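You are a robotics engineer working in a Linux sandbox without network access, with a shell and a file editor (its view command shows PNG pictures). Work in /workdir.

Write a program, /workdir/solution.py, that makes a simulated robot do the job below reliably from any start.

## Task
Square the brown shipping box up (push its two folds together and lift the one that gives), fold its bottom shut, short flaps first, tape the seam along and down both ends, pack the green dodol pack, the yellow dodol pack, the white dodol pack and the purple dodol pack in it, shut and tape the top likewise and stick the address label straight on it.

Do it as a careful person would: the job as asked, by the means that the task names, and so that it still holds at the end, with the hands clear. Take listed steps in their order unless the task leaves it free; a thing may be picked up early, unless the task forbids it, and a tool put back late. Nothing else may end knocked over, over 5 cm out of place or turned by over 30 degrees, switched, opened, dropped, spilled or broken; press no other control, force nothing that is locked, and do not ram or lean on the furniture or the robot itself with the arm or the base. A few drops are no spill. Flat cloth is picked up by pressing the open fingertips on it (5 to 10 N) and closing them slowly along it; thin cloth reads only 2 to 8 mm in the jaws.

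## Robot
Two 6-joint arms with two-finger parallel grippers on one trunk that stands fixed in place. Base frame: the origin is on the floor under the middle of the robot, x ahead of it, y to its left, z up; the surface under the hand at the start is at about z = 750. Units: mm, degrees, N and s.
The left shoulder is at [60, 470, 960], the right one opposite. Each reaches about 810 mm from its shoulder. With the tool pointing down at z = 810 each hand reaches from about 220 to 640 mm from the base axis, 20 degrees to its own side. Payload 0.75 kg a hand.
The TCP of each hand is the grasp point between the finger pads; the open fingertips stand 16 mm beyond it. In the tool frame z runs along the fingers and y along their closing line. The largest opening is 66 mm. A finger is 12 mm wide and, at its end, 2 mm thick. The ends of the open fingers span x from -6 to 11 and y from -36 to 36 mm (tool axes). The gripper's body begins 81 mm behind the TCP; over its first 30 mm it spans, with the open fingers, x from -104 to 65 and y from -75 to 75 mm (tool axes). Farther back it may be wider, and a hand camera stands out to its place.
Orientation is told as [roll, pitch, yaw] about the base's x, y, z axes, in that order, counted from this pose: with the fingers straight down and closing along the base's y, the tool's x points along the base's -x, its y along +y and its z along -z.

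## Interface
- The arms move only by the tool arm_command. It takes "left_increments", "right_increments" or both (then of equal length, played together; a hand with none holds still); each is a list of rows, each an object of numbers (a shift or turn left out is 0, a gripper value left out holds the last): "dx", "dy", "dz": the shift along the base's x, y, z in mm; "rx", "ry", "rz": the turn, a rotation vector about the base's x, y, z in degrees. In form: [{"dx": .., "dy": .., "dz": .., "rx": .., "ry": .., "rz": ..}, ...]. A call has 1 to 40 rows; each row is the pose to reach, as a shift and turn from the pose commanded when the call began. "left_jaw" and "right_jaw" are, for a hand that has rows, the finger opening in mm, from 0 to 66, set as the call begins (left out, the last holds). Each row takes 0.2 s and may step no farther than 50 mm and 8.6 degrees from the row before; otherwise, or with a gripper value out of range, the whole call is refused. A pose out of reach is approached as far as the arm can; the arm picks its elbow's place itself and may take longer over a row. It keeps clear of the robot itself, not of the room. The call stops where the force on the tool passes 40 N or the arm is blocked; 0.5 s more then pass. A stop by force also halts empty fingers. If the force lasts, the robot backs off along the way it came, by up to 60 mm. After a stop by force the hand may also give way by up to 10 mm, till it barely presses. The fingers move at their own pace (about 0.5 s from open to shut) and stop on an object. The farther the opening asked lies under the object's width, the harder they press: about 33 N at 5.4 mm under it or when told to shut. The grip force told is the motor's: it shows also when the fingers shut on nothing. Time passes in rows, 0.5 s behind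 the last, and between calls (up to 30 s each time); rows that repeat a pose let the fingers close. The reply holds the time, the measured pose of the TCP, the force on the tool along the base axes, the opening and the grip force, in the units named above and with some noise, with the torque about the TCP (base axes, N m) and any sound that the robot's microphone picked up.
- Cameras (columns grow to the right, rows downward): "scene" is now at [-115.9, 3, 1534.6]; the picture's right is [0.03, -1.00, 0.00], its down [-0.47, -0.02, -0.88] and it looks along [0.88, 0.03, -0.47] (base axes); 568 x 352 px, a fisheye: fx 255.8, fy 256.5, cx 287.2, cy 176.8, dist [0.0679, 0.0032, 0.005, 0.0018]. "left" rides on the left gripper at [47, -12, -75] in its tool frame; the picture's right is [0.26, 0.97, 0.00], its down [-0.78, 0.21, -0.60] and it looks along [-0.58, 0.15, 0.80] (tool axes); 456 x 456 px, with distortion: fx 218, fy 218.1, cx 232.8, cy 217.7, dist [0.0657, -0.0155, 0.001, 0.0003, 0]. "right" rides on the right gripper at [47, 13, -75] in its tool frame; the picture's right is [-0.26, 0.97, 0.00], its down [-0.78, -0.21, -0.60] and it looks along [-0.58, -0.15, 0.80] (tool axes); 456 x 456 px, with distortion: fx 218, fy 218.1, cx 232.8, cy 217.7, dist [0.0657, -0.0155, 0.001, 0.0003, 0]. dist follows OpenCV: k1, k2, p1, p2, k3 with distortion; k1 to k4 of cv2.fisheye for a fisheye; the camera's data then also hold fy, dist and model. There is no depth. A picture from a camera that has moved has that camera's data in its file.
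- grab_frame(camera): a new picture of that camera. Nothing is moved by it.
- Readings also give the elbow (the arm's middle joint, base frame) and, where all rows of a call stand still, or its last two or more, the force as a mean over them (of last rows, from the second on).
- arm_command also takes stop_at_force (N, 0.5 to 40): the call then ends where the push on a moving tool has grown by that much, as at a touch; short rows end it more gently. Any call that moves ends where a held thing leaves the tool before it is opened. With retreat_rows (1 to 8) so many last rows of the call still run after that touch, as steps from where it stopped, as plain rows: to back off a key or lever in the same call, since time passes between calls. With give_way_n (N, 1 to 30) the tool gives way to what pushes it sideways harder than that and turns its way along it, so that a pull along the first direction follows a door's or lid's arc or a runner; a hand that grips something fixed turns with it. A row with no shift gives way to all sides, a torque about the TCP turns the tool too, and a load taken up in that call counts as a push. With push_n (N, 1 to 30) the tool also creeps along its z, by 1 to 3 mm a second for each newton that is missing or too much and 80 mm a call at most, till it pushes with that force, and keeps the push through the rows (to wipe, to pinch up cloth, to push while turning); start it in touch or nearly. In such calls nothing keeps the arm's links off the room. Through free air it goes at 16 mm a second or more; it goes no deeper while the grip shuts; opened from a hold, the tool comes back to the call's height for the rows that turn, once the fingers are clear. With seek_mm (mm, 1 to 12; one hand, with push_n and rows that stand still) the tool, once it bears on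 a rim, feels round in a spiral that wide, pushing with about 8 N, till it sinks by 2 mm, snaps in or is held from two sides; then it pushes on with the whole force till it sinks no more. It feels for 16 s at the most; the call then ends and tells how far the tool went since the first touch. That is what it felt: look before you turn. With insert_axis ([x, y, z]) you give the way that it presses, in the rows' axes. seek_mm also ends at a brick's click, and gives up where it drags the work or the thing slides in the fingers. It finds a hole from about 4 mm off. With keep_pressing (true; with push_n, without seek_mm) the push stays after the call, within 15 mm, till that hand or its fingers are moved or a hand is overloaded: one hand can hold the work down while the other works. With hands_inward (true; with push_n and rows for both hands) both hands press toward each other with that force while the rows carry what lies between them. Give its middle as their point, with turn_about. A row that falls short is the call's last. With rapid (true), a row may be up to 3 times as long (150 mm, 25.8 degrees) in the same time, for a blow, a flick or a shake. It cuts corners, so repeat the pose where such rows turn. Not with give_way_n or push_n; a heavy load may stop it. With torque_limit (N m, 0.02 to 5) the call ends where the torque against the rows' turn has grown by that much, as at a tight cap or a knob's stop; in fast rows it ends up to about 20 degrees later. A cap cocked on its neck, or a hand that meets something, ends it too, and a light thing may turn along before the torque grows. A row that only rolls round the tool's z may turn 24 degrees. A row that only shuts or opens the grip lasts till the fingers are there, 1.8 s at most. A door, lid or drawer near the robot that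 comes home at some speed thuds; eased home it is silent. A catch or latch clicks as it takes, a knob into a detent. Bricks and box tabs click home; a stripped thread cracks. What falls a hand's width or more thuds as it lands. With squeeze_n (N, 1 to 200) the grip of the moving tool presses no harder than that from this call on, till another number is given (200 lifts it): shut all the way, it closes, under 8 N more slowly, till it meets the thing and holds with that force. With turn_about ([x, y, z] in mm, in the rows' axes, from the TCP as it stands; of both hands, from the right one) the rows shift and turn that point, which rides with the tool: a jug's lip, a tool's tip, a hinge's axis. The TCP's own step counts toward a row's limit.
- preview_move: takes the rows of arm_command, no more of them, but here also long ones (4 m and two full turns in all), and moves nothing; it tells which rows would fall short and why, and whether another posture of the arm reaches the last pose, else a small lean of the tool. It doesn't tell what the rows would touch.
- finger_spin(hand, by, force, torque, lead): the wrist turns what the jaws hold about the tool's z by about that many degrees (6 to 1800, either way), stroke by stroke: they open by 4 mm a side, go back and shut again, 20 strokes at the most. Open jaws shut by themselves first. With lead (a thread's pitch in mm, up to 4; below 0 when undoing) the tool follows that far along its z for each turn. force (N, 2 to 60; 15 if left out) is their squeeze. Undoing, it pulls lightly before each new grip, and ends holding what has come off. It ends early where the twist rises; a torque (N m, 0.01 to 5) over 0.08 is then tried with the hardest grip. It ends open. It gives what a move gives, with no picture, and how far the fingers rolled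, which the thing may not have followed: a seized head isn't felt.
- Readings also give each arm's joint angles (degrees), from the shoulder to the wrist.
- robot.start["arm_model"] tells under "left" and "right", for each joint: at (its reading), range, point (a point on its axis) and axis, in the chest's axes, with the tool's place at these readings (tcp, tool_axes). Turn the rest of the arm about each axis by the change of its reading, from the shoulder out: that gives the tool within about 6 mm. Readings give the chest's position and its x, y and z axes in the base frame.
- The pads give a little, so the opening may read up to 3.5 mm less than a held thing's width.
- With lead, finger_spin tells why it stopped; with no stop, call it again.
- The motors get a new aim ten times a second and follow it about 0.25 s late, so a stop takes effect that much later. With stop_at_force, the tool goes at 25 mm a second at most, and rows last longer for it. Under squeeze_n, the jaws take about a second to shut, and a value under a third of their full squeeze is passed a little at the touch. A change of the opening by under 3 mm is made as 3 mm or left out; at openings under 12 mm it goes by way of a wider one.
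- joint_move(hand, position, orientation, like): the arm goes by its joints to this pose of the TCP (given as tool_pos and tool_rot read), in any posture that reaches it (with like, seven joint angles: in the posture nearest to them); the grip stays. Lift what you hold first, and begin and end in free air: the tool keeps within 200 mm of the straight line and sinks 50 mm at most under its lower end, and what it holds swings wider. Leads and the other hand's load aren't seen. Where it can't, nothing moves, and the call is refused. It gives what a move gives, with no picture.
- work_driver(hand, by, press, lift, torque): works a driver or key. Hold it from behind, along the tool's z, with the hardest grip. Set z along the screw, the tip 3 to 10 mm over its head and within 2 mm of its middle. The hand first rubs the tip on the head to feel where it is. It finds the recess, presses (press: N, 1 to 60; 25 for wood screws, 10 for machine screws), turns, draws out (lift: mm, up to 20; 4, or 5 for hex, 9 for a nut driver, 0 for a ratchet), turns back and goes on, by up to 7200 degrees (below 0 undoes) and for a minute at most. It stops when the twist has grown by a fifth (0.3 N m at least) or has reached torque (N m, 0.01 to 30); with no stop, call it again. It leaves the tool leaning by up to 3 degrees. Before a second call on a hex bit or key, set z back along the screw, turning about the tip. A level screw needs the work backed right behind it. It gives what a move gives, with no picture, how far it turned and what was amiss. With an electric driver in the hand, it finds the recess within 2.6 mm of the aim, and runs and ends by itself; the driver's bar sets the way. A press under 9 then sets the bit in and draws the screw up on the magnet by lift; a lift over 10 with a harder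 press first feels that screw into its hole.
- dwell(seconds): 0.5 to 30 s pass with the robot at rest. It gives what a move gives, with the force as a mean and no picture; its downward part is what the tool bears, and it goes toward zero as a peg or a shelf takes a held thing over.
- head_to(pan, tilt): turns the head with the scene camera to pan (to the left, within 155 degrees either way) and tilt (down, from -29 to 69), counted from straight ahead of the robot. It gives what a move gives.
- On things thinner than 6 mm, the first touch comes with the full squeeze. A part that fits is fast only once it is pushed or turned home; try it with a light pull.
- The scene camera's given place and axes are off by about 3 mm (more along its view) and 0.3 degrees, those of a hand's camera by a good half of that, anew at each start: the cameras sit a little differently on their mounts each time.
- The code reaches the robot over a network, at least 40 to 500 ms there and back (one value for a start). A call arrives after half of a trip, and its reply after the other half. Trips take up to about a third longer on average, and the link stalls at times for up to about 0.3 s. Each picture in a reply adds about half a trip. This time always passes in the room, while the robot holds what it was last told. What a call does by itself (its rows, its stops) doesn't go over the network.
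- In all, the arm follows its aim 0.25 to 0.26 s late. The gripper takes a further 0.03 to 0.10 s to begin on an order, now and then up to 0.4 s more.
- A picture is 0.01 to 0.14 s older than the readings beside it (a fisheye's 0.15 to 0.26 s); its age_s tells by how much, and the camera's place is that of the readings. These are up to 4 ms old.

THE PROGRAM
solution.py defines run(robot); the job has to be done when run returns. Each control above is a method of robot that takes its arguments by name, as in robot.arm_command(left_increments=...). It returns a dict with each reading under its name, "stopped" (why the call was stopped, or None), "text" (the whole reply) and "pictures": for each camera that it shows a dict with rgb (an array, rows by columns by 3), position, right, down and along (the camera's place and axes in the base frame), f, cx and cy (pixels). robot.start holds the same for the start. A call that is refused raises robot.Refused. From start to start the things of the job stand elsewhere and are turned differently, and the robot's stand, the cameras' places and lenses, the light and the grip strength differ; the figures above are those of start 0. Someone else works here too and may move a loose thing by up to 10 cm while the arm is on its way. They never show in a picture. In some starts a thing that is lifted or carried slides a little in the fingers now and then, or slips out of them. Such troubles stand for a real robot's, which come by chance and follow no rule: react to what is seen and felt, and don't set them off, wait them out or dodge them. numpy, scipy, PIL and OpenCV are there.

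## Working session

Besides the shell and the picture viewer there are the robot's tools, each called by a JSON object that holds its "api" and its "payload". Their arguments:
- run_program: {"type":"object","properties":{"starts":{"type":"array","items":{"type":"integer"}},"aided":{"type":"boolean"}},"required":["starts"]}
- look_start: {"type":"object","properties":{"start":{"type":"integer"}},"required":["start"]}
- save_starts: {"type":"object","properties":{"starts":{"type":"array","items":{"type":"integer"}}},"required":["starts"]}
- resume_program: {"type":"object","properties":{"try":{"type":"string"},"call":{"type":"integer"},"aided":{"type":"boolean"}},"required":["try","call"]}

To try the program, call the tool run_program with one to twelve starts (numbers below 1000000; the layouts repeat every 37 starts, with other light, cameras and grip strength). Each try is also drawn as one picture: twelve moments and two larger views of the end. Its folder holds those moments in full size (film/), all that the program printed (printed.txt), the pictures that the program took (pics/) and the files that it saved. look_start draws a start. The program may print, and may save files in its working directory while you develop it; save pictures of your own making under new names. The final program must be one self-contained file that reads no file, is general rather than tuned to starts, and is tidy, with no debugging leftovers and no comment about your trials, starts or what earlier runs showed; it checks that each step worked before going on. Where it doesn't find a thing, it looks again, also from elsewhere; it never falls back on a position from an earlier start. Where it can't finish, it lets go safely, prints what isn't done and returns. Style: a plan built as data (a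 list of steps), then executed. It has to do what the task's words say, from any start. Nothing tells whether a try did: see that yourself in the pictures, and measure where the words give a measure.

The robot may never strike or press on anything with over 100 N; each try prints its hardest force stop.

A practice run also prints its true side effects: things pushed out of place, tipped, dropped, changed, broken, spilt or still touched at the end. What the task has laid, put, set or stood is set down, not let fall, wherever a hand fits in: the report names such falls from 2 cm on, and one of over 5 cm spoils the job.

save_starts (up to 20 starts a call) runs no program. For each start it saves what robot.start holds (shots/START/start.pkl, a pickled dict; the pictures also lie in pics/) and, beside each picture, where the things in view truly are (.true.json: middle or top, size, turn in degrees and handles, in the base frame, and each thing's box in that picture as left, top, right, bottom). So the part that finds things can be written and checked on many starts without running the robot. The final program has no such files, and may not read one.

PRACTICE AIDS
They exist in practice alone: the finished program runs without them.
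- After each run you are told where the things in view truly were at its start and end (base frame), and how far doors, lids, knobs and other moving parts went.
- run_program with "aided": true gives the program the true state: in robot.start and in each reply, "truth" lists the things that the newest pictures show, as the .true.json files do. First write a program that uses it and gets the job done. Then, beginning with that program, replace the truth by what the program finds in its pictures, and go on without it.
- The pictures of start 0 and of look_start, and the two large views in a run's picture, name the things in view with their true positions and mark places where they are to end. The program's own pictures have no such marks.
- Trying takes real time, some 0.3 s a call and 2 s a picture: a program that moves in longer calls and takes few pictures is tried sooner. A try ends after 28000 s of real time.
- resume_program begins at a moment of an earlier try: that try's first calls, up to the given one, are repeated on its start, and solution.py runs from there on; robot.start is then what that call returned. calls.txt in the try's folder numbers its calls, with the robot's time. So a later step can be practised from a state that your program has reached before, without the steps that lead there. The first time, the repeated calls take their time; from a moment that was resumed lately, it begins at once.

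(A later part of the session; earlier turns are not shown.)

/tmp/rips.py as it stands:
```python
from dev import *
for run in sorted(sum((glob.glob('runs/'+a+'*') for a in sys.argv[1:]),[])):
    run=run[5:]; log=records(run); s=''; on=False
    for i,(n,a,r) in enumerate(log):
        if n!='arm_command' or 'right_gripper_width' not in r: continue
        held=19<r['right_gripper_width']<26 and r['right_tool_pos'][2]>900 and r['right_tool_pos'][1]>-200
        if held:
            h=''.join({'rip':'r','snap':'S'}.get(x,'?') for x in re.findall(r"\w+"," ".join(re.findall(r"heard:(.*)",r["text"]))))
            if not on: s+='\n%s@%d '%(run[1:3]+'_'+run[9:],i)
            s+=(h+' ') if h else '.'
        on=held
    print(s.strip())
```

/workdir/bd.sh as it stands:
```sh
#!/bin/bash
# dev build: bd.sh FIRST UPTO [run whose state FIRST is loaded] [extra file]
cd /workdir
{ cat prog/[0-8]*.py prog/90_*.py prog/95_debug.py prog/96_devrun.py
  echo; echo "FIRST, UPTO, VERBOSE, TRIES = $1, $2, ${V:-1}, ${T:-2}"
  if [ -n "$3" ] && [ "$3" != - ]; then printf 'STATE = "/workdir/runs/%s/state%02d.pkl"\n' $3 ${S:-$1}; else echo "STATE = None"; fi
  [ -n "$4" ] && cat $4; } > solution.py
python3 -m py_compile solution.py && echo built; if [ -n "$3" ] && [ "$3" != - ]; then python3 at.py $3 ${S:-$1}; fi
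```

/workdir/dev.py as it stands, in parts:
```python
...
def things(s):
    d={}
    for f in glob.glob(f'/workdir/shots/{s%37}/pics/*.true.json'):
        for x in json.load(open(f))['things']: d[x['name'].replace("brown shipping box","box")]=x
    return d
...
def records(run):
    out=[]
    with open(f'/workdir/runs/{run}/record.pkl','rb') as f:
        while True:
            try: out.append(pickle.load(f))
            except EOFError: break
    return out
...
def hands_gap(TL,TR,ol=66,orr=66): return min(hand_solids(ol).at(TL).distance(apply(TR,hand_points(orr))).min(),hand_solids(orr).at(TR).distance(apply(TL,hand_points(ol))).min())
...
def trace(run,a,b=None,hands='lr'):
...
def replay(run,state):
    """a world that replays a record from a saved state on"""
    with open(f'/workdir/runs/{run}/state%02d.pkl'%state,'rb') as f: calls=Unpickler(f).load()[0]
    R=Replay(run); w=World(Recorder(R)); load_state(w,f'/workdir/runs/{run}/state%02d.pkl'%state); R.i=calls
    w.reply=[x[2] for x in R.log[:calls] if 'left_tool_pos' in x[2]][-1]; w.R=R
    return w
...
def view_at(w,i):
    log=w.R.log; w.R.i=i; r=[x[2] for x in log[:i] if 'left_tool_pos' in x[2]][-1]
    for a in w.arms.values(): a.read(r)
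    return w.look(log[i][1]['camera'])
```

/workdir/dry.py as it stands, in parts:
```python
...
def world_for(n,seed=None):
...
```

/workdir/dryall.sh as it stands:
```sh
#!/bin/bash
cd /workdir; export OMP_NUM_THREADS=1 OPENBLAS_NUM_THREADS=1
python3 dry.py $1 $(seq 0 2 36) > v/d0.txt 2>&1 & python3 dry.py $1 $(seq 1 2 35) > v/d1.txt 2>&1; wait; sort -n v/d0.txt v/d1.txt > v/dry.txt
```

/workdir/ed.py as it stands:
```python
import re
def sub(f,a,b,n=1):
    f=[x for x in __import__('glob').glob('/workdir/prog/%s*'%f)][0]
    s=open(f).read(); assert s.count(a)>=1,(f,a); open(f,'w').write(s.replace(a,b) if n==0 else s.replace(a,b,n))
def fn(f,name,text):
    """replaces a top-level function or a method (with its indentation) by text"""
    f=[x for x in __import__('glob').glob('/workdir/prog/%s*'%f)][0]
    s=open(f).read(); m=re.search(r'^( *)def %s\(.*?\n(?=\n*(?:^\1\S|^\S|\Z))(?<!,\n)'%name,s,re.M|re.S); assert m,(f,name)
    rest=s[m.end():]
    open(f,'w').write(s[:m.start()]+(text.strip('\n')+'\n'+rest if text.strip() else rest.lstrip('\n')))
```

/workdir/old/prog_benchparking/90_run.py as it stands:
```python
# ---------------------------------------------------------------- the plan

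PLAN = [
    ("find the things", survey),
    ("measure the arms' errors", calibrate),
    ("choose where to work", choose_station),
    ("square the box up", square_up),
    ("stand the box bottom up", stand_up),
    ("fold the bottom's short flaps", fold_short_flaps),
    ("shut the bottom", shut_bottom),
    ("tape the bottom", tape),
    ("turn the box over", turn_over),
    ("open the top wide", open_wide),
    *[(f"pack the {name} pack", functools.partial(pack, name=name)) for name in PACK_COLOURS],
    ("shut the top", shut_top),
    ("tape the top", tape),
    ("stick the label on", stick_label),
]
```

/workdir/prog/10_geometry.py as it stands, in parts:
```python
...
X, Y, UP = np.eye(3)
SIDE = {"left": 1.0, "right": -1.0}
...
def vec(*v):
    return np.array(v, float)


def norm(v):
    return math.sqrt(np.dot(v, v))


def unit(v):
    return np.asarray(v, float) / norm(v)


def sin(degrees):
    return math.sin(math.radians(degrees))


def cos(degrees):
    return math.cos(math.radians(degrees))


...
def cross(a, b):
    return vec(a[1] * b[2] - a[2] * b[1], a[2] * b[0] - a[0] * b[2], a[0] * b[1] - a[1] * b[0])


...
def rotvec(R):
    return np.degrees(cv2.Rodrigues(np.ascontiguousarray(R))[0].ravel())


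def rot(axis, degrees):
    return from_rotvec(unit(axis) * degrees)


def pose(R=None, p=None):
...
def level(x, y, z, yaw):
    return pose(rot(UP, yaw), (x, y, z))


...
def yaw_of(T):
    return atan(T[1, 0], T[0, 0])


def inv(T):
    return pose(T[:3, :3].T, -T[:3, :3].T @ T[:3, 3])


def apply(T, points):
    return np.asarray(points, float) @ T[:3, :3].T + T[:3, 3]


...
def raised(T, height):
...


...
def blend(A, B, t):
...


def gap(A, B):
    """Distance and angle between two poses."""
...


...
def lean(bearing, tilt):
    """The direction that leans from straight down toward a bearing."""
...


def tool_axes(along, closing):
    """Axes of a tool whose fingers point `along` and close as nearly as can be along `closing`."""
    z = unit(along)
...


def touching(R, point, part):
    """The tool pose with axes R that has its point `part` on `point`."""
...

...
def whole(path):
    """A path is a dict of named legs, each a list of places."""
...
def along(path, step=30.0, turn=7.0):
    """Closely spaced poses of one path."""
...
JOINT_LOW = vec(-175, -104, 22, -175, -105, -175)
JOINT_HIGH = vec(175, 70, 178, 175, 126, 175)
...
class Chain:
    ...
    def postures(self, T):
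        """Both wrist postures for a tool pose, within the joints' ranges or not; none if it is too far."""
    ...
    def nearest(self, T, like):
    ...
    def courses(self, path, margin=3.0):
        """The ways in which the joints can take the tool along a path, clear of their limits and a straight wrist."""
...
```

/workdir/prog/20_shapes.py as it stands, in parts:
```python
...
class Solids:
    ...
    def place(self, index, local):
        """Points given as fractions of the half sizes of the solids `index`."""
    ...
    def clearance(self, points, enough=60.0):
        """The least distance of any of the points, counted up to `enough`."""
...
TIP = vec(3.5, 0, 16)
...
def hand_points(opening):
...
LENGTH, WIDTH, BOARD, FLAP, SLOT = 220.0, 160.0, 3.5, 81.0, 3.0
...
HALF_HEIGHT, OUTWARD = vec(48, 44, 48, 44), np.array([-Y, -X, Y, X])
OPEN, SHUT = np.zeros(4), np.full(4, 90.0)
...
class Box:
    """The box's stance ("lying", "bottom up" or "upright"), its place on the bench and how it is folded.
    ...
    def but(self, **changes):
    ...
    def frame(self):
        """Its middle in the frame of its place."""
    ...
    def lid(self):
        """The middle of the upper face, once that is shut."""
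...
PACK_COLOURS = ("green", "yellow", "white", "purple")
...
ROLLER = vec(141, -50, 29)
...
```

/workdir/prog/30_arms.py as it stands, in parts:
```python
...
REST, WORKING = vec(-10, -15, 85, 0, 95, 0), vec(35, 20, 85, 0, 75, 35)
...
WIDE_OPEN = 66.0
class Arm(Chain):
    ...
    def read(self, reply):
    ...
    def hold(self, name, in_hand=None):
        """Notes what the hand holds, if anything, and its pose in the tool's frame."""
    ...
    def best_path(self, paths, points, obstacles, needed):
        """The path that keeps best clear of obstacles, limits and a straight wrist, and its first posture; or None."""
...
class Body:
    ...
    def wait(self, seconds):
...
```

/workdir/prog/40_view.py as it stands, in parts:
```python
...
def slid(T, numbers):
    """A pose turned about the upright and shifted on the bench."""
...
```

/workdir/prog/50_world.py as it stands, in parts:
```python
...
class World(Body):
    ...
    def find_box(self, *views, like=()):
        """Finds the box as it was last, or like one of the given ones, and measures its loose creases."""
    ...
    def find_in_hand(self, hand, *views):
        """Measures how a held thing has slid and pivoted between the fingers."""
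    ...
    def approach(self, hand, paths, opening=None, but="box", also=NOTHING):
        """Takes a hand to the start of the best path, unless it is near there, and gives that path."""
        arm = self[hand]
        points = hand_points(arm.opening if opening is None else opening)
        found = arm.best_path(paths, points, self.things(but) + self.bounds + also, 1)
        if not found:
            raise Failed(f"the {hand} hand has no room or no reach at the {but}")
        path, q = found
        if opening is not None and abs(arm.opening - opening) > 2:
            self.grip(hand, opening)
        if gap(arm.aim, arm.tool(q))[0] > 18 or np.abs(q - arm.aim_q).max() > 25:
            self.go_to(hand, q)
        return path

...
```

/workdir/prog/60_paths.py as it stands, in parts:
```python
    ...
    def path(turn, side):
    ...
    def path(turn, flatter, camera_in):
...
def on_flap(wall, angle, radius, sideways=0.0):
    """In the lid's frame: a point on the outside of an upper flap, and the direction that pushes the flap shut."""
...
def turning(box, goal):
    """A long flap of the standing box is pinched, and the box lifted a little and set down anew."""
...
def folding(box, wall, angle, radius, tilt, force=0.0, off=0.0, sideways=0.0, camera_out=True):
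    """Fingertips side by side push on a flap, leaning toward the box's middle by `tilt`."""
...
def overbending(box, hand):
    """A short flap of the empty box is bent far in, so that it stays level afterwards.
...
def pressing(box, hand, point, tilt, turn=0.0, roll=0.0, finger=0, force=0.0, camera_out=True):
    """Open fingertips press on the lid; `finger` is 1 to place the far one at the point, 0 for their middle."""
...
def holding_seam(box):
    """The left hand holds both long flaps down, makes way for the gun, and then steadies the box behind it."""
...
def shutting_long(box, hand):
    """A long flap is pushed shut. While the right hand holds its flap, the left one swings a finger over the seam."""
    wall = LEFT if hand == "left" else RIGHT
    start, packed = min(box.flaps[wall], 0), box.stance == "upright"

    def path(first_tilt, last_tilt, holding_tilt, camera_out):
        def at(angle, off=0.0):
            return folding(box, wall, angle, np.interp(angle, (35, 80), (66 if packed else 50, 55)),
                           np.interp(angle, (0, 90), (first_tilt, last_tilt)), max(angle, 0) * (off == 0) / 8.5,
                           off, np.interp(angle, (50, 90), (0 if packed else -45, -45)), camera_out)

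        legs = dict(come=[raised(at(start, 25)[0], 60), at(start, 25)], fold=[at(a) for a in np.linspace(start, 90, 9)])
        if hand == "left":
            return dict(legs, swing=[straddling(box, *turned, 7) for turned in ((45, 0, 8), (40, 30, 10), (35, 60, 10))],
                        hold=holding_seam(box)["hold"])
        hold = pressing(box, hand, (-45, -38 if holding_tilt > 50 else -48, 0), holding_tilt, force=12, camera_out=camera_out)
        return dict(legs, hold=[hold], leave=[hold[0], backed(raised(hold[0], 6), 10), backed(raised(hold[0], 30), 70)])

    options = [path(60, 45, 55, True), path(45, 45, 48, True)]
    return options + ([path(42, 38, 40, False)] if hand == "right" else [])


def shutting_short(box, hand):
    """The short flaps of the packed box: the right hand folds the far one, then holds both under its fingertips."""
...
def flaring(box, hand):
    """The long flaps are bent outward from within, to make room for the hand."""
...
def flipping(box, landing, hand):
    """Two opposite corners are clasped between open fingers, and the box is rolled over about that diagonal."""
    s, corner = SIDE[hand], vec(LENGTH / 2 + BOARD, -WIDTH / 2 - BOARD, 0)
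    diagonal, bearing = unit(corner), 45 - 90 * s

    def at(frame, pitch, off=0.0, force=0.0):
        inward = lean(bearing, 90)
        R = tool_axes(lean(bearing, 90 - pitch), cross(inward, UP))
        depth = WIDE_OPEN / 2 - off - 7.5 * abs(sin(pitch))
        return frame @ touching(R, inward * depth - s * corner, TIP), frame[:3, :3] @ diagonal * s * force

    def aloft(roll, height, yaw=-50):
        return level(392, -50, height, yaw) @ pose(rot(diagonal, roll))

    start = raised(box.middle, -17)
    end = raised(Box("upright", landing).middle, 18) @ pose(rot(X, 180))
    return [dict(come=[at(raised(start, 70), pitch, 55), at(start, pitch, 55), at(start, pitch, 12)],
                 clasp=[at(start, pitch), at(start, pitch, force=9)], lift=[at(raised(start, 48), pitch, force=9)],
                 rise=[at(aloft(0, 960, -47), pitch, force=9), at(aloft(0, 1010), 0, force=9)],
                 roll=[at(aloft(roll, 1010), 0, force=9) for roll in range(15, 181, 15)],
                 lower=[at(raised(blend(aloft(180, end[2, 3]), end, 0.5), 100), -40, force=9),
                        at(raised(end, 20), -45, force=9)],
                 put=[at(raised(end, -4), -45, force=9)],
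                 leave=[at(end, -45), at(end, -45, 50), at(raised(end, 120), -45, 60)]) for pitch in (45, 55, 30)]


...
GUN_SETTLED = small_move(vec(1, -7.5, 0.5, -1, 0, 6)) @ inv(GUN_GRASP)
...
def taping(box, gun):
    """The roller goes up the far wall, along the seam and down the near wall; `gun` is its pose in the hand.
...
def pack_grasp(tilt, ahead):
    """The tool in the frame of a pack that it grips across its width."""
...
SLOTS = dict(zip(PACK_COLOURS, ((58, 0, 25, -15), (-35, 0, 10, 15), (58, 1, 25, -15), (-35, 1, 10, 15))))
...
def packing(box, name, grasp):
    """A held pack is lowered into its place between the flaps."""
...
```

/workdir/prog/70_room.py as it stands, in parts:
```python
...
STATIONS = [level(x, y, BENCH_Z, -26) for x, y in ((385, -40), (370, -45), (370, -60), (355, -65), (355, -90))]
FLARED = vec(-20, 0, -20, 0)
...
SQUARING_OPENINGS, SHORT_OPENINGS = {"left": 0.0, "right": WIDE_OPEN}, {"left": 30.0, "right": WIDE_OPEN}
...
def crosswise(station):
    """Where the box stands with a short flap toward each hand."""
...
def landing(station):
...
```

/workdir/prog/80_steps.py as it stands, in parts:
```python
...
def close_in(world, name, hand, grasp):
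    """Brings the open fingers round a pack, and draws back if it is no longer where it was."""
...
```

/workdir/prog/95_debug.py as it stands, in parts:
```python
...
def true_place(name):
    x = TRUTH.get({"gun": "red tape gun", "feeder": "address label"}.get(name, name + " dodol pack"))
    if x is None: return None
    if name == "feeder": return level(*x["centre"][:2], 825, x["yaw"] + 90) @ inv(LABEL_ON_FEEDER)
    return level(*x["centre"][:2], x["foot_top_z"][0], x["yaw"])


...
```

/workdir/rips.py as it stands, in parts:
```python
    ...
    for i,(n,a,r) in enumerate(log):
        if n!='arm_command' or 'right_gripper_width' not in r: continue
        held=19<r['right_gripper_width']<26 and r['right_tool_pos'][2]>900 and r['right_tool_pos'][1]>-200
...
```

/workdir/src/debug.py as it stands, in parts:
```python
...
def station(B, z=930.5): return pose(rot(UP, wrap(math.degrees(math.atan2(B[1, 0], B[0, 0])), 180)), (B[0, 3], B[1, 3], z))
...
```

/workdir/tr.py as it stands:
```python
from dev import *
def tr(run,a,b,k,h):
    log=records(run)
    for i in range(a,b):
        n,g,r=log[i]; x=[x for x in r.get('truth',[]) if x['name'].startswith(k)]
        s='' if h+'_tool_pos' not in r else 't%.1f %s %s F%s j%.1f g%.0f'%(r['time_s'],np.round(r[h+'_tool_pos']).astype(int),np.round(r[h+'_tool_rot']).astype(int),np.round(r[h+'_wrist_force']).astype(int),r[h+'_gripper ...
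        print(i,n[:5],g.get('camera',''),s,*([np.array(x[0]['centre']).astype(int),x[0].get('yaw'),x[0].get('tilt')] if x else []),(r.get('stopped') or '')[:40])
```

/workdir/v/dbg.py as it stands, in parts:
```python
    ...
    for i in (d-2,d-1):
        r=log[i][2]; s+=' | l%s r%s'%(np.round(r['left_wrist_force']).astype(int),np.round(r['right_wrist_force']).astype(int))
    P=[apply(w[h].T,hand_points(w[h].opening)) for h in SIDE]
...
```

```bash
cd /workdir
cat > t1.py <<'E'
from dev import *
for run in ('088_start36','088_start14'):
    w=replay(run,93); B=w.box; print(run,w.station[:2,3],B.place[:2,3],yaw_of(B.place),B.flaps)
    P=shutting_long(B,'right'); a=w['right']
    for p in P:
        poses=along(whole(p)); out=[]
        for k in (0,1):
            q=a.postures(poses[0])[k]; Q=[]
            for T in poses:
                q=a.nearest(T,q); Q.append(q)
            Q=np.array(Q); out.append('min %s max %s |q5| %.0f clr %.0f'%(Q.min(0).round(),Q.max(0).round(),np.abs(Q[:,4]).min(),a.clearance(Q,hand_points(66),w.things('box')+w.bounds)))
        print(len(a.courses(whole(p))),*out,sep='\n    ')
print(JOINT_LOW,JOINT_HIGH)
E
python3 t1.py; python3 rips.py 088 | cut -c1-200
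```

```text
088_start36 [355. -65.] [344.9 -73.3] -30.160727573407453 [-19.6  90.   90.   90. ]
0
    min [  46.  -24.  129. -178.    5. -168.] max [ 61.  11. 157. 166.  30. 179.] |q5| 5 clr 35
    min [ 46. -24. 129. -58. -30.  -5.] max [ 61.  11. 157.   6.  -5.  50.] |q5| 5 clr 35
0
    min [  48.  -23.  129. -177.   -5. -171.] max [ 61.  11. 148. 171.  19. 178.] |q5| 1 clr 41
    min [  48.  -23.  129. -153.  -19.  -44.] max [ 61.  11. 148.  45.   5. 146.] |q5| 1 clr 41
0
    min [  48.  -22.  125.  -24.    1. -178.] max [ 61.  11. 147.  58.  22. 167.] |q5| 1 clr 29
    min [  48.  -22.  125. -169.  -22.  -66.] max [ 61.  11. 147. 178.  -1.  25.] |q5| 1 clr 29
088_start14 [385. -40.] [377.7 -44.6] -30.417363400790705 [78.4 90.  90.  90. ]
0
    min [  47.  -12.  119.  118.    1. -177.] max [  58.   17.  143.  176.   24. -125.] |q5| 1 clr 58
    min [ 47. -12. 119. -62. -24.   3.] max [ 58.  17. 143.  -4.  -1.  55.] |q5| 1 clr 58
0
    min [  48.  -11.  118. -166.   -5. -173.] max [ 58.  17. 134. 172.  20. 165.] |q5| 1 clr 58
    min [  48.  -11.  118. -156.  -20.  -56.] max [ 58.  17. 134.  55.   5. 150.] |q5| 1 clr 58
0
    min [ 48. -11. 115.   3.   5. 134.] max [ 58.  17. 133.  39.  24. 176.] |q5| 5 clr 51
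    min [  48.  -11.  115. -177.  -24.  -46.] max [  58.   17.  133. -141.   -5.   -4.] |q5| 5 clr 51
[-175. -104.   22. -175. -105. -175.] [175.  70. 178. 175. 126. 175.]
88_14@221 ..r ....r rrrr r .rrrrr rr .rr ..........r ..S ...
88_14@419 ..r ...r rrrr r .rSr r .rrr r .S ...
88_22@214 ..r ...r rrrr rr .rrrr rr .rr ....r .S ...
88_22@408 ..r .....r rrrr r .rrrrr rr .rr ..r .S ...
88_23@220 ..r ...r rrrr r r rrrr rr .rr r .S ...
88_23@412 ..r ....r rrrrr r .rrrrr r .rrr r S ...
88_3@219 ..r ...r rrr r .rrrrr rr .rr r ....r ..S ...
88_3@412 ..r .....r rrrr r .rrrrr r .rrr r .S ...
88_36@255 ..r ...r rrr r .rrrrr r r rr ..r .....S ...
88_9@246 ..r ...r rrrrr r .rrrr r r rrr ...S ...
88_9@433 ..r ....r rrrr rr .rrrr r .rrr .r ..S ...
```

```bash
cd /workdir && cat > margin.py <<'E'
# which paths become impossible when the box stands a little off its station
import warnings; warnings.simplefilter("ignore")
from dev import *
import dry
w=dry.world_for(0); w.places={}
H=GUN_SETTLED
def cases(st):
    cw,ld=crosswise(st),landing(st)
    for h in SIDE:
        yield 'overbend '+h,h,Box('bottom up',cw),lambda b,h=h:overbending(b,h),50
        yield 'long bottom '+h,h,Box('bottom up',st,flaps=(0,92,0,92)),lambda b,h=h:shutting_long(b,h),66
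        yield 'flip '+h,h,Box('bottom up',st,flaps=SHUT),lambda b,h=h:flipping(b,ld,h),66
        yield 'flare '+h,h,Box('upright',st),lambda b,h=h:flaring(b,h),66
        yield 'short top '+h,h,Box('upright',st,flaps=FLARED),lambda b,h=h:shutting_short(b,h),SHORT_OPENINGS[h]
        yield 'long top '+h,h,Box('upright',st,flaps=(-20,90,-20,90)),lambda b,h=h:shutting_long(b,h),66
    yield 'turn1','right',Box('bottom up',cw,flaps=(0,92,0,92)),lambda b:turning(b,st),40
    yield 'turn2','right',Box('upright',ld),lambda b:turning(b,st),40
    for s in ('bottom up','upright'):
        yield 'tape '+s,'right',Box(s,st,flaps=SHUT),lambda b:[taping(b,H)],22
        yield 'hold '+s,'left',Box(s,st,flaps=SHUT),lambda b:[holding_seam(b)],66
    for n in PACK_COLOURS:
        yield 'pack '+n,'left',Box('upright',st,flaps=FLARED),lambda b,n=n:packing(b,n,pack_grasp(*SLOTS[n][2:])),47
D,A=float(sys.argv[1]),float(sys.argv[2]); only=sys.argv[3:] 
for st in STATIONS:
    out=[]
    for name,h,box,f,o in cases(st):
        if only and not any(k in name for k in only): continue
        bad=[]
        for d in [(0,0,0)]+list(itertools.product((-D,D),(-D,D),(-A,A)))+[(0,0,A),(0,0,-A),(0,0,A/2),(0,0,-A/2)]:
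            b=box.but(place=slid(box.place,d))
            if not w[h].best_path(f(b),hand_points(o),w.bounds,1): bad.append(''.join('-0+'[int(np.sign(x))+1] for x in d))
        if bad: out.append('%s: %s'%(name,' '.join(bad)))
    print(st[:2,3],*out,sep='\n   ',flush=True)
E
time python3 margin.py 14 7
```

```text
[385. -40.]
   long top right: --- -+- +-- ++- 00-
   tape bottom up: +++
[370. -45.]
   flip left: --+
   long top right: --- -+- +-- ++- 00- 00-
[370. -60.]
   flip left: --+ -++
   long top right: --- -+- +-- ++- 00- 00-
   pack green: +-- +-+
   pack yellow: +-- +-+
   pack white: +-+
   pack purple: +-- +-+
[355. -65.]
   flip left: --+ -++ +-+ 00+
   overbend right: -+-
   long top right: +-- ++- 00- 00-
   pack green: +-+
   pack yellow: +-+
   pack white: +-+
   pack purple: +-+
[355. -90.]
   flip left: --+ -++ +-+ +++ 00+
   long bottom right: ---
   long top right: ++-
   hold bottom up: +--
   pack green: 000 --- --+ +-- +-+ +++ 00+ 00- 00+ 00-
   pack yellow: 000 --- --+ +-- +-+ +++ 00+ 00- 00+ 00-
   pack white: 000 --- --+ +-- +-+ 00+ 00+
   pack purple: 000 --- --+ +-- +-+ +++ 00+ 00- 00+ 00-
real	0m13.321s
user	0m13.497s
sys	0m0.024s
```

```bash
cd /workdir && python3 -c "
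from tr import *
trace('088_start14',415,441)
tr('088_start14',410,420,'red tape','right')
print()
tr('088_start9',124,136,'brown shipping box back wall','right')
tr('088_start9',124,136,'brown shipping box left wall','left')
" | cut -c1-190
```

```text
415 pic scene
416 arm_c t1282 l [355 -28 867] F[-5 10 20] j66.0 | r [ 468 -247 1081] F[  0  -1 -12] j21.6
417 pic scene
418 pic right
419 arm_c t1287 l [355 -28 867] F[-5 10 20] j66.0 | r [ 512 -126 1002] F[14  6 -4] j21.6
420 arm_c t1288 l [356 -29 868] F[-4 10 19] j65.6 | r [ 509 -125 1004] F[16  6 -5] j21.6
421 arm_c t1289 l [356 -30 867] F[-7  5 23] j66.0 | r [ 497 -111 1004] F[13  2 -5] j22.4 heard: rip
422 arm_c t1290 l [356 -30 867] F[-7  6 24] j66.0 | r [ 496 -110 1004] F[14  2 -1] j22.4
423 arm_c t1291 l [356 -30 867] F[-8  6 25] j66.0 | r [ 495 -109 1003] F[12  0  1] j22.4
424 arm_c t1292 l [356 -30 867] F[-8  6 24] j66.0 | r [ 495 -109 1001] F[ 5 -4 -2] j22.4
425 arm_c t1293 l [356 -30 867] F[-7  7 23] j66.0 | r [ 495 -107  990] F[ 6 -2 -1] j22.8 heard: rip
426 arm_c t1302 l [356 -30 867] F[-3  9 20] j66.0 | r [ 430  -76 1053] F[9 6 5] j21.6 heard: rip, rip, rip, rip
427 arm_c t1304 l [356 -30 867] F[-2  9 21] j66.0 | r [ 405  -61 1054] F[10  8  5] j21.6 heard: rip
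428 arm_c t1309 l [428  31 906] F[-10   7   1] j66.0 | r [ 404  -61 1054] F[6 5 4] j21.6
429 arm_c t1318 l [430  30 907] F[-6  3  2] j66.0 | r [ 235   42 1022] F[  0 -12   1] j22.0 heard: rip, snap, rip
430 arm_c t1320 l [430  30 907] F[-5  3  1] j66.0 | r [ 208   59 1014] F[  1 -13   1] j22.0 heard: rip
431 arm_c t1325 l [416 -56 864] F[ 5 -3 17] j66.0 | r [ 208   60 1014] F[ 1 -9  1] j22.0
432 arm_c t1334 l [403 -64 865] F[ 0  1 18] j66.0 | r [138 106 932] F[-8  0  0] j23.2 heard: rip, rip, rip
433 arm_c t1335 l [403 -64 865] F[ 0  0 15] j66.0 | r [139 106 928] F[-8 -1  0] j23.2 heard: rip
434 arm_c t1338 l [405 -63 865] F[-2  2 16] j66.0 | r [165  89 956] F[-5 17 -8] j23.2
435 arm_c t1341 l [405 -63 865] F[ 0  0 17] j66.0 | r [197  70 982] F[-5 16 -7] j23.2 heard: snap
436 arm_c t1343 l [413 -58 865] F[-6  6 16] j66.0 | r [160  87 983] F[  2 -14  -5] j23.2
437 arm_c t1347 l [414 -58 865] F[-5  6 15] j66.0 | r [ 126  -79 1100] F[ 0 12 -1] j22.4
438 arm_c t1351 l [416 -60 943] F[ 0  0 -6] j66.0 | r [ 125  -80 1100] F[ 0  7 -5] j22.4
439 arm_c t1360 l [416 -60 948] F[ 2 -3 -4] j66.0 | r [ 369 -520 1178] F[ -5   2 -13] j22.0
440 arm_c t1367 l [417 -60 951] F[ 4 -4 -2] j66.0 | r [ 531 -611  850] F[-11   4  -1] j21.6
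410 arm_c  t1266.3 [ 532 -604  846] [   0   39 -152] F[-9  6  3] j46.0 g0 [ 562 -575  779] 26.0 0 
411 grab_ right  [ 562 -575  779] 26.0 0 
412 arm_c  t1269.9 [ 529 -605  770] [  -1   39 -154] F[-9  4  5] j46.0 g0 [ 562 -575  779] 26.0 0 
413 arm_c  t1271.2 [ 530 -605  771] [   0   39 -153] F[-10   4   6] j21.6 g33 [ 562 -575  779] 26.0 0 
414 arm_c  t1274.2 [ 532 -606  848] [   0   39 -153] F[ -2   2 -12] j21.6 g33 [ 564 -575  856] 26.0 0 
415 grab_ scene  [ 564 -575  856] 26.0 0 
416 arm_c  t1282.5 [ 468 -247 1081] [  0 -42  60] F[  0  -1 -12] j21.6 g33 [ 479 -267 1041] -125.0 83 
417 grab_ scene  [ 479 -267 1042] -124.0 83 
418 grab_ right  [ 479 -267 1042] -124.0 83 
419 arm_c  t1286.7 [ 512 -126 1002] [ -1 -50  63] F[14  6 -4] j21.6 g33 [ 527 -142  962] 61.0 92 

124 grab_ right  [ 432 -341  761] None None 
125 grab_ scene  [ 432 -341  761] None None 
126 arm_c  t366.6 [ 423 -481  777] [31  1 -4] F[-6  2  4] j11.0 g0 [ 432 -341  761] None None 
127 arm_c  t369.6 [ 429 -466  768] [31  0 -3] F[  0 -23  10] j8.9 g0 [ 432 -341  761] None None 
128 arm_c  t375.4 [ 434 -430  886] [30 -2 -5] F[ 2 -1 -7] j11.0 g0 [ 428 -327  761] None None 
129 dwell  t377.2 [ 435 -430  887] [30 -2 -5] F[ 3 -1 -6] j11.0 g0 [ 428 -327  761] None None 
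130 arm_c  t384.1 [ 432 -512  822] [31 -1 -6] F[-1  2 -6] j11.0 g0 
131 arm_c  t393.0 [ 434 -513  824] [30 -2 -6] F[ 3 -1 -5] j11.0 g0 [ 430 -293  761] None None 
132 arm_c  t393.9 [ 434 -513  824] [30 -2 -6] F[ 3 -1 -4] j11.0 g0 [ 430 -293  761] None None 
133 joint  t394.9 [ 434 -513  825] [30 -2 -6] F[ 2 -1 -5] j11.0 g0 [ 430 -293  761] None None 
134 grab_ scene  [ 430 -293  761] None None 
135 grab_ left  [ 430 -293  761] None None 
124 grab_ right  [ 440 -151  758] None None 
125 grab_ scene  [ 440 -151  758] None None 
126 arm_c  t366.6 [444 -53 784] [-33   0  13] F[ 2 -2  2] j0.0 g19 [ 440 -151  758] None None 
127 arm_c  t369.6 [440 -63 766] [-32  -1  12] F[-10  37  11] j0.0 g19 [ 439 -151  759] None None 
128 arm_c  t375.4 [458 -50 768] [-32  -1  14] F[-10  10   2] j0.0 g20 [ 451 -139  760] None None 
129 dwell  t377.2 [459 -50 768] [-32  -1  14] F[-10  10   3] j0.0 g20 [ 452 -139  760] None None 
130 arm_c  t384.1 [480 -16 825] [-32  -2  16] F[ 7 -8 -6] j0.0 g19 [ 469 -107  758] None None 
131 arm_c  t393.0 [ 416  542 1178] [ -1 -19  12] F[11  3  7] j0.0 g20 
132 arm_c  t393.9 [ 403  551 1182] [  0 -18  12] F[10  2  6] j0.0 g19 
133 joint  t394.9 [ 401  552 1183] [  0 -18  12] F[9 2 6] j0.0 g19 
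134 grab_ scene  
135 grab_ left  
```

```bash
cd /workdir && python3 -c "
from tr import *
for run in sorted(glob.glob('runs/08[58]*')):
    run=run[5:]; log=records(run)
    for h in SIDE:
        Q=[];I=[]
        for i,(n,a,r) in enumerate(log[:-1]):
            if n=='arm_command' and h+'_joint angles' in r:
                q=np.delete(r[h+'_joint angles'],2); nx=[x[2] for x in log[i+1:i+4] if h+'_joint angles' in x[2]]
                if np.abs(q-REST).max()<8 and (not Q or I[-1]<i-1 or np.abs(q-Q[-1]).max()>0.05): Q.append(q); I.append(i)
        Q=np.array(Q); m=np.median(Q,0); e=Q-m; k=np.abs(e[:,0]).argmax()
        if run=='088_start9' and h=='left': print([(i,round(x,1)) for i,x in zip(I,e[:,0].tolist())])
        print(run,h[0],'p90',np.percentile(np.abs(e),90,axis=0),'max0 %.1f@%d'%(e[k,0],I[k]),end=' | ' if h=='left' else '\n')
"; grep -n "132\|131" runs/088_start9/calls.txt | head -4 | cut -c1-200
```

```text
085_start12 l p90 [0.4 0.7 0.8 1.6 1.8 3.2] max0 0.5@102 | 085_start12 r p90 [0.5 0.7 1.  2.  0.5 0.7] max0 0.6@48
085_start13 l p90 [0.4 0.8 0.8 0.3 1.6 2.3] max0 4.8@130 | 085_start13 r p90 [0.4 0.7 1.1 0.6 2.7 2.2] max0 -1.5@417
085_start14 l p90 [0.6 0.6 0.6 1.3 0.4 4.4] max0 0.8@92 | 085_start14 r p90 [0.5 1.1 1.8 0.9 0.6 0.5] max0 0.8@48
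085_start15 l p90 [0.4 0.6 0.9 1.7 1.3 0.5] max0 3.6@184 | 085_start15 r p90 [0.4 0.8 1.1 2.4 1.1 1.2] max0 5.3@518
085_start16 l p90 [0.3 1.2 0.8 1.6 0.4 0.6] max0 -0.4@50 | 085_start16 r p90 [0.6 0.7 0.9 2.7 0.4 0.7] max0 0.8@251
085_start17 l p90 [0.3 0.7 1.1 0.8 0.6 4.5] max0 0.5@448 | 085_start17 r p90 [0.5 1.6 1.  1.9 2.2 0.9] max0 0.7@46
085_start18 l p90 [0.4 0.6 0.8 0.6 0.6 0.5] max0 6.4@201 | 085_start18 r p90 [0.7 0.9 0.8 2.7 0.3 1.2] max0 1.0@487
085_start19 l p90 [1.1 1.  0.9 4.3 2.3 1. ] max0 2.8@150 | 085_start19 r p90 [0.1 0.7 0.9 0.5 1.9 2.9] max0 0.5@492
088_start14 l p90 [0.5 0.5 0.6 1.1 0.3 4.4] max0 2.7@153 | 088_start14 r p90 [0.3 0.8 0.9 1.6 0.3 0.7] max0 2.7@439
088_start22 l p90 [0.6 0.9 0.8 0.4 1.9 0.6] max0 8.2@380 | 088_start22 r p90 [0.3 0.7 0.3 0.7 0.6 2.5] max0 0.5@45
088_start23 l p90 [0.3 0.6 0.5 0.4 1.  3.7] max0 2.8@152 | 088_start23 r p90 [0.2 0.6 0.8 1.4 1.1 0.5] max0 -0.3@9
088_start3 l p90 [1.  0.7 0.6 3.  2.2 1.6] max0 1.7@151 | 088_start3 r p90 [0.2 0.9 0.9 0.4 0.6 2.9] max0 -0.7@434
088_start36 l p90 [0.4 0.6 0.5 2.3 0.7 1.6] max0 0.6@3 | 088_start36 r p90 [0.8 0.9 0.8 2.1 1.2 0.5] max0 2.4@43
[(3, 0.1), (5, -0.1), (25, -0.1), (26, -0.2), (28, -0.2), (30, -0.2), (32, -0.2), (34, -0.2), (35, -0.2), (37, -0.2), (39, -0.2), (41, -0.2), (43, -0.2), (45, -0.2), (109, 0.4), (110, 0.2), (113, 0.2), (115, 0.2), (116, 0.1), (118, 0.1), (131, -2.0), (132, -3.4), (139, 0.0), (140, 0.2), (142, 0.3), (143, 0.3), (146, 0.3), (147, 0.3), (149, 0.3), (162, -0.1), (163, -0.2), (178, 3.2), (179, 0.3), (180, 0.1), (182, 0.1), (183, 0.1), (184, 0.0), (187, 0.0), (189, 0.0), (191, 0.0), (192, 0.0), (195, 0.0), (209, -0.2), (210, -0.3), (213, -0.3), (215, -0.3), (216, -0.3), (218, -0.3), (221, -0.3), (274, 0.4), (275, 0.4), (277, 0.4), (279, 0.4), (320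, 0.4), (321, 0.2), (323, 0.1), (463, 0.5), (464, 0.3), (466, 0.3), (468, 0.3), (470, 0.3), (498, 0.0), (499, 0.0), (501, -0.1), (503, -0.1), (506, -0.1), (508, -0.1), (510, -0.1), (512, -0.1)]
088_start9 l p90 [0.4 0.9 0.7 0.6 0.5 1.2] max0 -3.4@132 | 088_start9 r p90 [0.2 0.8 1.1 0.5 1.1 1.6] max0 -0.5@456
131:131 393.0 s arm_command
132:132 393.9 s arm_command
358:358 1132.5 s arm_command
423:423 1310.9 s arm_command
```

```bash
cd /workdir && python3 -c "
from dev import *
log=records('088_start14'); print([(i,x[1]['camera']) for i,x in enumerate(log) if x[0]=='grab_frame' and 415<i<452])
im=cv2.imdecode(log[448][2]['pictures']['scene']['rgb'],1)[:,:,::-1]; im=cv2.resize(np.ascontiguousarray(im[120:280,170:370]),None,fx=4,fy=4,interpolation=cv2.INTER_CUBIC); cv2.imwrite('v/a.png',im)"
```

```text
[(417, 'scene'), (418, 'right'), (445, 'right'), (448, 'scene'), (449, 'scene'), (450, 'left'), (451, 'right')]
```

View /workdir/v/a.png

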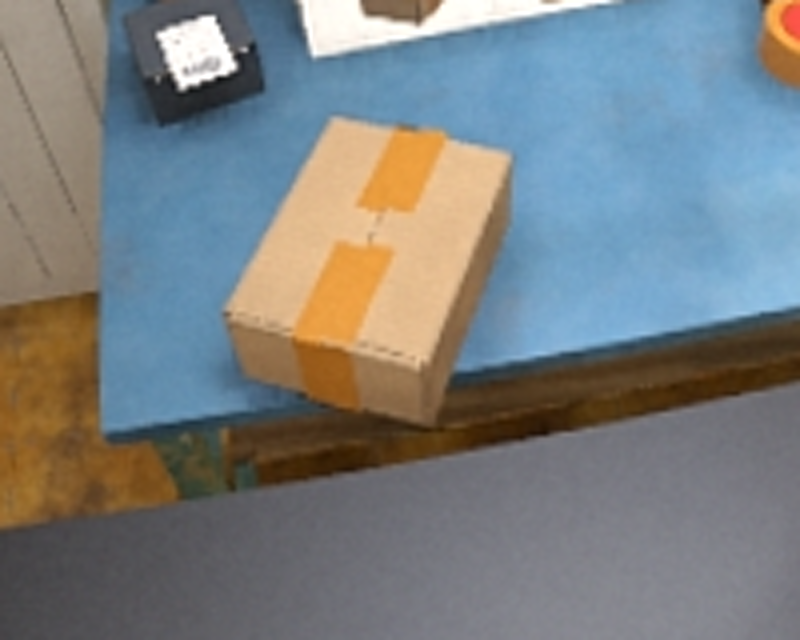

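```bash
cd /workdir && cat > t1.py <<'E'
from dev import *
from scipy.optimize import least_squares
for run in sorted(glob.glob('runs/08[58]*')):
    run=run[5:]; log=records(run)
    if not os.path.exists(f'runs/{run}/state13.pkl'): continue
    w=replay(run,13); a=w['right']; out=[]
    calls=[i for i in range(w.R.i,len(log)-1) if log[i][0]=='grab_frame' and log[i][1]['camera']=='scene' and log[i+1][1].get('camera')=='right' and log[i-1][0]=='arm_command' and 19<log[i-1][2]['right_gripper_width']<26]
    for i in calls[:1]:
        w.box.flaps[:]=90; a.hold('gun',GUN_SETTLED); w.find_box(view_at(w,[k for k in range(i) if log[k][1].get('camera')=='scene'][-1]))
        a.hold('gun',GUN_SETTLED); V=[view_at(w,i),view_at(w,i+1)]; w.find_in_hand('right',*V); D=a.in_hand@inv(GUN_SETTLED)
        s='%s %s %s |'%(run,rotvec(D[:3,:3]),D[:3,3])
        for j in range(i+2,i+40):
            n,g,r=log[j]
            if n!='arm_command' or 'right_gripper_width' not in r: continue
            for b in w.arms.values(): b.read(r)
            G=inv(w.box.lid)@a.T@a.in_hand; p=apply(G,ROLLER)
            if p[2]>0 and -100<p[0]<108 and abs(p[1])<30 and p[2]<30 and log[j][2]['time_s']-log[j-1][2].get('time_s',0)>0 and (not out or norm(p-out[-1])>5):
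                out.append(p); x=[x for x in r.get('truth',[]) if x['name']=='red tape gun']
                s+=' %.0f,%.0f,%.1f F%.0f'%(*p,r['right_wrist_force'][2])
        print(s)
E
python3 t1.py
```

```text
085_start12 [ 0.2 -4.3  0. ] [-1.  -0.7 13.5] | 60,1,11.5 F5 38,-1,11.7 F6 -52,-5,9.1 F1 -75,-5,8.5 F1
085_start13 [0.3 0.5 0.8] [ 1.1 -2.   0.6] | 60,1,11.7 F6 37,-1,11.8 F5 -55,-3,8.2 F1 -77,-2,7.5 F1
085_start15 [3.7 8.7 5.2] [-0.7  0.4 -5.7] | 58,1,14.9 F6 39,0,14.7 F5 -57,-3,9.1 F1 -77,-2,8.6 F1
085_start16 [0.3 1.5 0.3] [ 0.2 -1.4  0.7] | 65,-0,11.8 F8 42,-1,11.8 F7 -54,-2,10.3 F0 -76,-2,10.4 F0
085_start17 [ 0.4 -0.   0.3] [ 0.3 -1.7 -0.5] | 60,0,13.3 F7 40,0,13.8 F7 -54,-0,10.4 F3 -76,-2,9.7 F2
085_start18 [0.4 0.4 0.8] [ 0.6 -0.1  0.4] | 59,-1,11.6 F5 37,-2,11.4 F5 -56,-2,8.3 F1 -81,-3,7.4 F-0
085_start19 [ 1.1 -4.8  0.8] [-3.   0.2  3.1] | 61,1,10.5 F6 38,2,10.6 F5 -56,-2,9.9 F2 -78,-2,9.6 F2
088_start14 [-0.2  9.5  1. ] [-2.7 -0.7 -0. ] | 56,1,13.2 F5 37,0,13.1 F5 -60,-2,6.5 F1 -81,-1,5.5 F1
088_start22 [0.7 0.4 1. ] [-0.8 -1.2  2.1] | 62,1,11.4 F7 39,1,11.7 F7 -54,-2,9.9 F1 -77,-2,10.0 F1
088_start23 [ 0.7 -0.4  0.4] [-2.6  0.7 -0.9] | 61,1,10.9 F5 38,2,10.8 F4 -59,-3,7.8 F2 -78,-2,7.3 F0
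088_start3 [-0.1 -1.4  0. ] [-1.7  0.6  1.4] | 61,0,10.9 F6 38,-0,10.7 F5 -54,-3,7.6 F-0 -76,-3,7.4 F0
088_start9 [ 0.1 -0.5  0.4] [-0.4 -0.9  2.1] | 60,1,12.4 F6 38,0,12.5 F6 -53,-3,9.9 F1 -76,-4,9.2 F2
```

```bash
cd /workdir && python3 - <<'E'
from ed import *
fn('60','folding','''def folding(box, wall, angle, radius, tilt, force=0.0, off=0.0, sideways=0.0, camera_out=True, turn=0.0):
    """Fingertips side by side push on a flap, leaning toward the box's middle by `tilt`."""
    point, inward = on_flap(wall, angle, radius, sideways)
    out = OUTWARD[wall]
    R = rot(UP, turn) @ tool_axes(-out * sin(tilt) - UP * cos(tilt), cross(out, UP) * (1 if camera_out else -1))
    off += np.abs(inward @ R) @ (7.5, WIDE_OPEN / 2, 0)
    return box.lid @ touching(R, point - inward * off, TIP), box.lid[:3, :3] @ inward * force
''')
sub('60','def path(first_tilt, last_tilt, holding_tilt, camera_out):','def path(first_tilt, last_tilt, holding_tilt, camera_out, turn):')
sub('60','''(0 if packed else -45, -45)), camera_out)''','''(0 if packed else -45, -45)), camera_out, turn)''')
sub('60','''        hold = pressing(box, hand, (-45, -38 if holding_tilt > 50 else -48, 0), holding_tilt, force=12, camera_out=camera_out)
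''','''        hold = pressing(box, hand, (-45, -38 if holding_tilt > 50 else -48, 0), holding_tilt, turn, force=12,
                        camera_out=camera_out)
''')
sub('60','''    options = [path(60, 45, 55, True), path(45, 45, 48, True)]
    return options + ([path(42, 38, 40, False)] if hand == "right" else [])
''','''    leans = [(60, 45, 55, True), (45, 45, 48, True)] + [(42, 38, 40, False)] * (hand == "right")
    return [path(*option, turn) for turn in ((0, 8, 15) if hand == "right" else (0,)) for option in leans]
''')
sub('30','''            arm = self[hand]
            if gap(arm.T, arm.aim)[0] > 14 or''','''            arm = self[hand]
            for _ in range(2):
                if gap(arm.T, arm.aim)[0] > 6:
                    self.wait(0.8)
            if gap(arm.T, arm.aim)[0] > 14 or''')
E
cat > t1.py <<'E'
import warnings; warnings.simplefilter("ignore")
from dev import *
import dry
w=dry.world_for(0); w.places={}
for stance,f in (('bottom up',(0,92,0,92)),('upright',(-20,90,-20,90))):
    b=Box(stance,STATIONS[0],flaps=f); L=shutting_long(b,'left')[0]
    for i,p in enumerate(shutting_long(b,'right')):
        H=p['hold'][0][0]
        print(stance,i,'fold %.0f'%min(hands_gap(a[0],c[0]) for a,c in zip(L['fold'],p['fold'])),'vs end %.0f'%min(hands_gap(L['fold'][-1][0],c[0]) for c in p['fold']),'swing',[round(hands_gap(x[0],H)) for x in L['fold'][-1:]+L['swing']+L['hold']],'leave',[round(hands_gap(L['hold'][-1][0],x)) for x in p['leave']])
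    for st in STATIONS:
        s=''
        for d in (-8,-4,0,4,8):
            P=shutting_long(b.but(place=slid(st,(0,0,d))),'right'); r=w['right'].best_path(P,hand_points(66),w.bounds,1)
            s+=' %s'%('-' if not r else [i for i,p in enumerate(P) if p is r[0]][0])
        print(st[:2,3],s)
E
python3 t1.py; python3 margin.py 14 7 long flip
```

```text
bottom up 0 fold 35 vs end 35 swing [47, 47, 22, 15, 4] leave [4, 5, 31]
bottom up 1 fold 35 vs end 35 swing [55, 56, 29, 20, 11] leave [11, 12, 32]
bottom up 2 fold 37 vs end 37 swing [54, 55, 29, 13, 3] leave [3, 10, 23]
bottom up 3 fold 32 vs end 32 swing [42, 43, 26, 18, 8] leave [8, 9, 36]
bottom up 4 fold 32 vs end 32 swing [50, 51, 33, 18, 8] leave [8, 14, 37]
bottom up 5 fold 32 vs end 32 swing [49, 50, 33, 16, 5] leave [5, 15, 28]
bottom up 6 fold 28 vs end 28 swing [38, 39, 30, 17, 11] leave [11, 13, 40]
bottom up 7 fold 28 vs end 28 swing [46, 47, 30, 16, 6] leave [6, 12, 41]
bottom up 8 fold 27 vs end 27 swing [45, 46, 37, 16, 7] leave [7, 17, 32]
[385. -40.]  7 5 4 2 1
[370. -45.]  8 7 4 2 1
[370. -60.]  8 5 4 2 1
[355. -65.]  8 5 5 2 1
[355. -90.]  8 5 4 2 1
upright 0 fold 35 vs end 35 swing [47, 47, 22, 15, 4] leave [4, 5, 31]
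upright 1 fold 35 vs end 35 swing [55, 56, 29, 20, 11] leave [11, 12, 32]
upright 2 fold 37 vs end 37 swing [54, 55, 29, 13, 3] leave [3, 10, 23]
upright 3 fold 32 vs end 32 swing [42, 43, 26, 18, 8] leave [8, 9, 36]
upright 4 fold 32 vs end 32 swing [50, 51, 33, 18, 8] leave [8, 14, 37]
upright 5 fold 32 vs end 32 swing [49, 50, 33, 16, 5] leave [5, 15, 28]
upright 6 fold 28 vs end 28 swing [38, 39, 30, 17, 11] leave [11, 13, 40]
upright 7 fold 28 vs end 28 swing [46, 47, 30, 16, 6] leave [6, 12, 41]
upright 8 fold 27 vs end 27 swing [45, 46, 37, 16, 7] leave [7, 17, 32]
[385. -40.]  7 7 7 4 4
[370. -45.]  7 7 7 4 4
[370. -60.]  7 7 7 4 4
[355. -65.]  7 7 7 4 4
[355. -90.]  7 7 7 4 4
[385. -40.]
[370. -45.]
   flip left: --+
[370. -60.]
   flip left: --+ -++
[355. -65.]
   flip left: --+ -++ +-+ 00+
[355. -90.]
   flip left: --+ -++ +-+ +++ 00+
```

```bash
cd /workdir && cat > t1.py <<'E'
import warnings; warnings.simplefilter("ignore")
from dev import *
import dry
w=dry.world_for(0); w.places={}; a=w['left']
for st,d in ((STATIONS[3],(0,0,7)),(STATIONS[3],(-14,-14,7)),(STATIONS[1],(-14,-14,7))):
    b=Box('bottom up',slid(st,d),flaps=SHUT)
    for p in flipping(b,landing(st),'left'):
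        poses=along(whole(p)); out=[]
        for k in (0,1):
            q=a.postures(poses[0])[k]; Q=[]
            for T in poses:
                q=a.nearest(T,q); Q.append(q)
            Q=np.array(Q); C=[a.clearance([q],hand_points(66),w.bounds) for q in Q]
            if np.abs(np.diff(Q,axis=0)).max()<45: out.append('min %s max %s |q5| %.0f@%d clr %.0f@%d/%d'%(Q.min(0).round(),Q.max(0).round(),np.abs(Q[:,4]).min(),np.abs(Q[:,4]).argmin(),min(C),np.argmin(C),len(Q)))
        print(len(a.courses(whole(p))),*out)
E
python3 t1.py; ./dryall.sh -2 | awk '{print $1,$3}' | tr '\n' ';'
```

```text
0
0 min [  30.   -0.   93.    2.   10. -147.] max [ 63.  30. 126. 128.  72. 177.] |q5| 10@3 clr 46@3/76
0 min [  30.   -1.  107.   49.   16. -147.] max [ 62.  30. 141. 177.  72.  70.] |q5| 16@65 clr -5@3/74
0
0
0
0
0 min [  30.   -1.   93.    3.   10. -147.] max [ 62.  29. 127. 128.  72. 176.] |q5| 10@3 clr 46@3/76
0 min [  30.   -1.  108.   52.   18. -147.] max [ 62.  29. 142. 176.  72.  70.] |q5| 18@65 clr -4@3/74
```

```bash
cd /workdir && cat dryall.sh; python3 - <<'E'
from ed import *
sub('60','for pitch in (45, 55, 30)]','for pitch in (45, 55, 37, 30, 63)]')
E
python3 margin.py 14 7 flip; python3 dry.py -2 all | awk '{print $1,$3}' | tr '\n' ';'; V=1 T=3 ./bd.sh 13 16 088_start36
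```

```text
#!/bin/bash
cd /workdir; export OMP_NUM_THREADS=1 OPENBLAS_NUM_THREADS=1
python3 dry.py $1 $(seq 0 2 36) > v/d0.txt 2>&1 & python3 dry.py $1 $(seq 1 2 35) > v/d1.txt 2>&1; wait; sort -n v/d0.txt v/d1.txt > v/dry.txt
[385. -40.]
[370. -45.]
   flip left: --+
[370. -60.]
   flip left: --+ -++
[355. -65.]
   flip left: --+ -++ +-+ 00+
[355. -90.]
   flip left: --+ -++ +-+ +++ 00+
0 385,-40;1 385,-40;2 385,-40;3 385,-40;4 385,-40;5 385,-40;6 385,-40;7 385,-40;8 385,-40;9 385,-40;10 385,-40;11 385,-40;12 385,-40;13 385,-40;14 385,-40;15 385,-40;16 385,-40;17 385,-40;18 385,-40;19 385,-40;20 385,-40;21 385,-40;22 385,-40;23 370,-45;24 385,-40;25 385,-40;26 385,-40;27 385,-40;28 385,-40;29 385,-40;30 385,-40;31 385,-40;32 385,-40;33 385,-40;34 385,-40;35 385,-40;36 355,-65;built
resume 088_start36 call 407 ['407', '1151.5', 's', 'grab_frame'] grab_frame
```

```bash
cd /workdir && python3 - <<'E'
from ed import *
fn('60','flipping','''def flipping(box, landing, hand):
    """Two opposite corners are clasped between open fingers, and the box is rolled over about that diagonal."""
    s, corner = SIDE[hand], vec(LENGTH / 2 + BOARD, -WIDTH / 2 - BOARD, 0)
    diagonal, bearing = unit(corner), 45 - 90 * s
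    start = raised(box.middle, -17)
    end = raised(Box("upright", landing).middle, 18) @ pose(rot(X, 180))

    def aloft(roll, height, yaw=-50):
        return level(392, -50, height, yaw) @ pose(rot(diagonal, roll))

    def path(first_pitch, skew):
        def at(frame, pitch, off=0.0, force=0.0):
            inward = lean(bearing, 90)
            R = tool_axes(lean(bearing, 90 - pitch), cross(inward, UP))
            depth = WIDE_OPEN / 2 - off - 7.5 * abs(sin(pitch))
            T = touching(rot(UP, skew * (pitch == first_pitch)) @ R, inward * depth - s * corner, TIP)
            return frame @ T, frame[:3, :3] @ diagonal * s * force

        return dict(come=[at(raised(start, 70), first_pitch, 55), at(start, first_pitch, 55), at(start, first_pitch, 12)],
                    clasp=[at(start, first_pitch), at(start, first_pitch, force=9)],
                    lift=[at(raised(start, 48), first_pitch, force=9)],
                    rise=[at(aloft(0, 960, -47), first_pitch, force=9), at(aloft(0, 1010), 0, force=9)],
                    roll=[at(aloft(roll, 1010), 0, force=9) for roll in range(15, 181, 15)],
                    lower=[at(raised(blend(aloft(180, end[2, 3]), end, 0.5), 100), -40, force=9),
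                           at(raised(end, 20), -45, force=9)],
                    put=[at(raised(end, -4), -45, force=9)],
                    leave=[at(end, -45), at(end, -45, 50), at(raised(end, 120), -45, 60)])

    return [path(pitch, skew) for pitch, skew in ((45, 0), (55, 0), (30, 0), (50, -8))]
''')
E
python3 margin.py 14 7 flip; python3 margin.py 8 4 flip
```

```text
[385. -40.]
[370. -45.]
[370. -60.]
[355. -65.]
[355. -90.]
[385. -40.]
[370. -45.]
[370. -60.]
[355. -65.]
[355. -90.]
```

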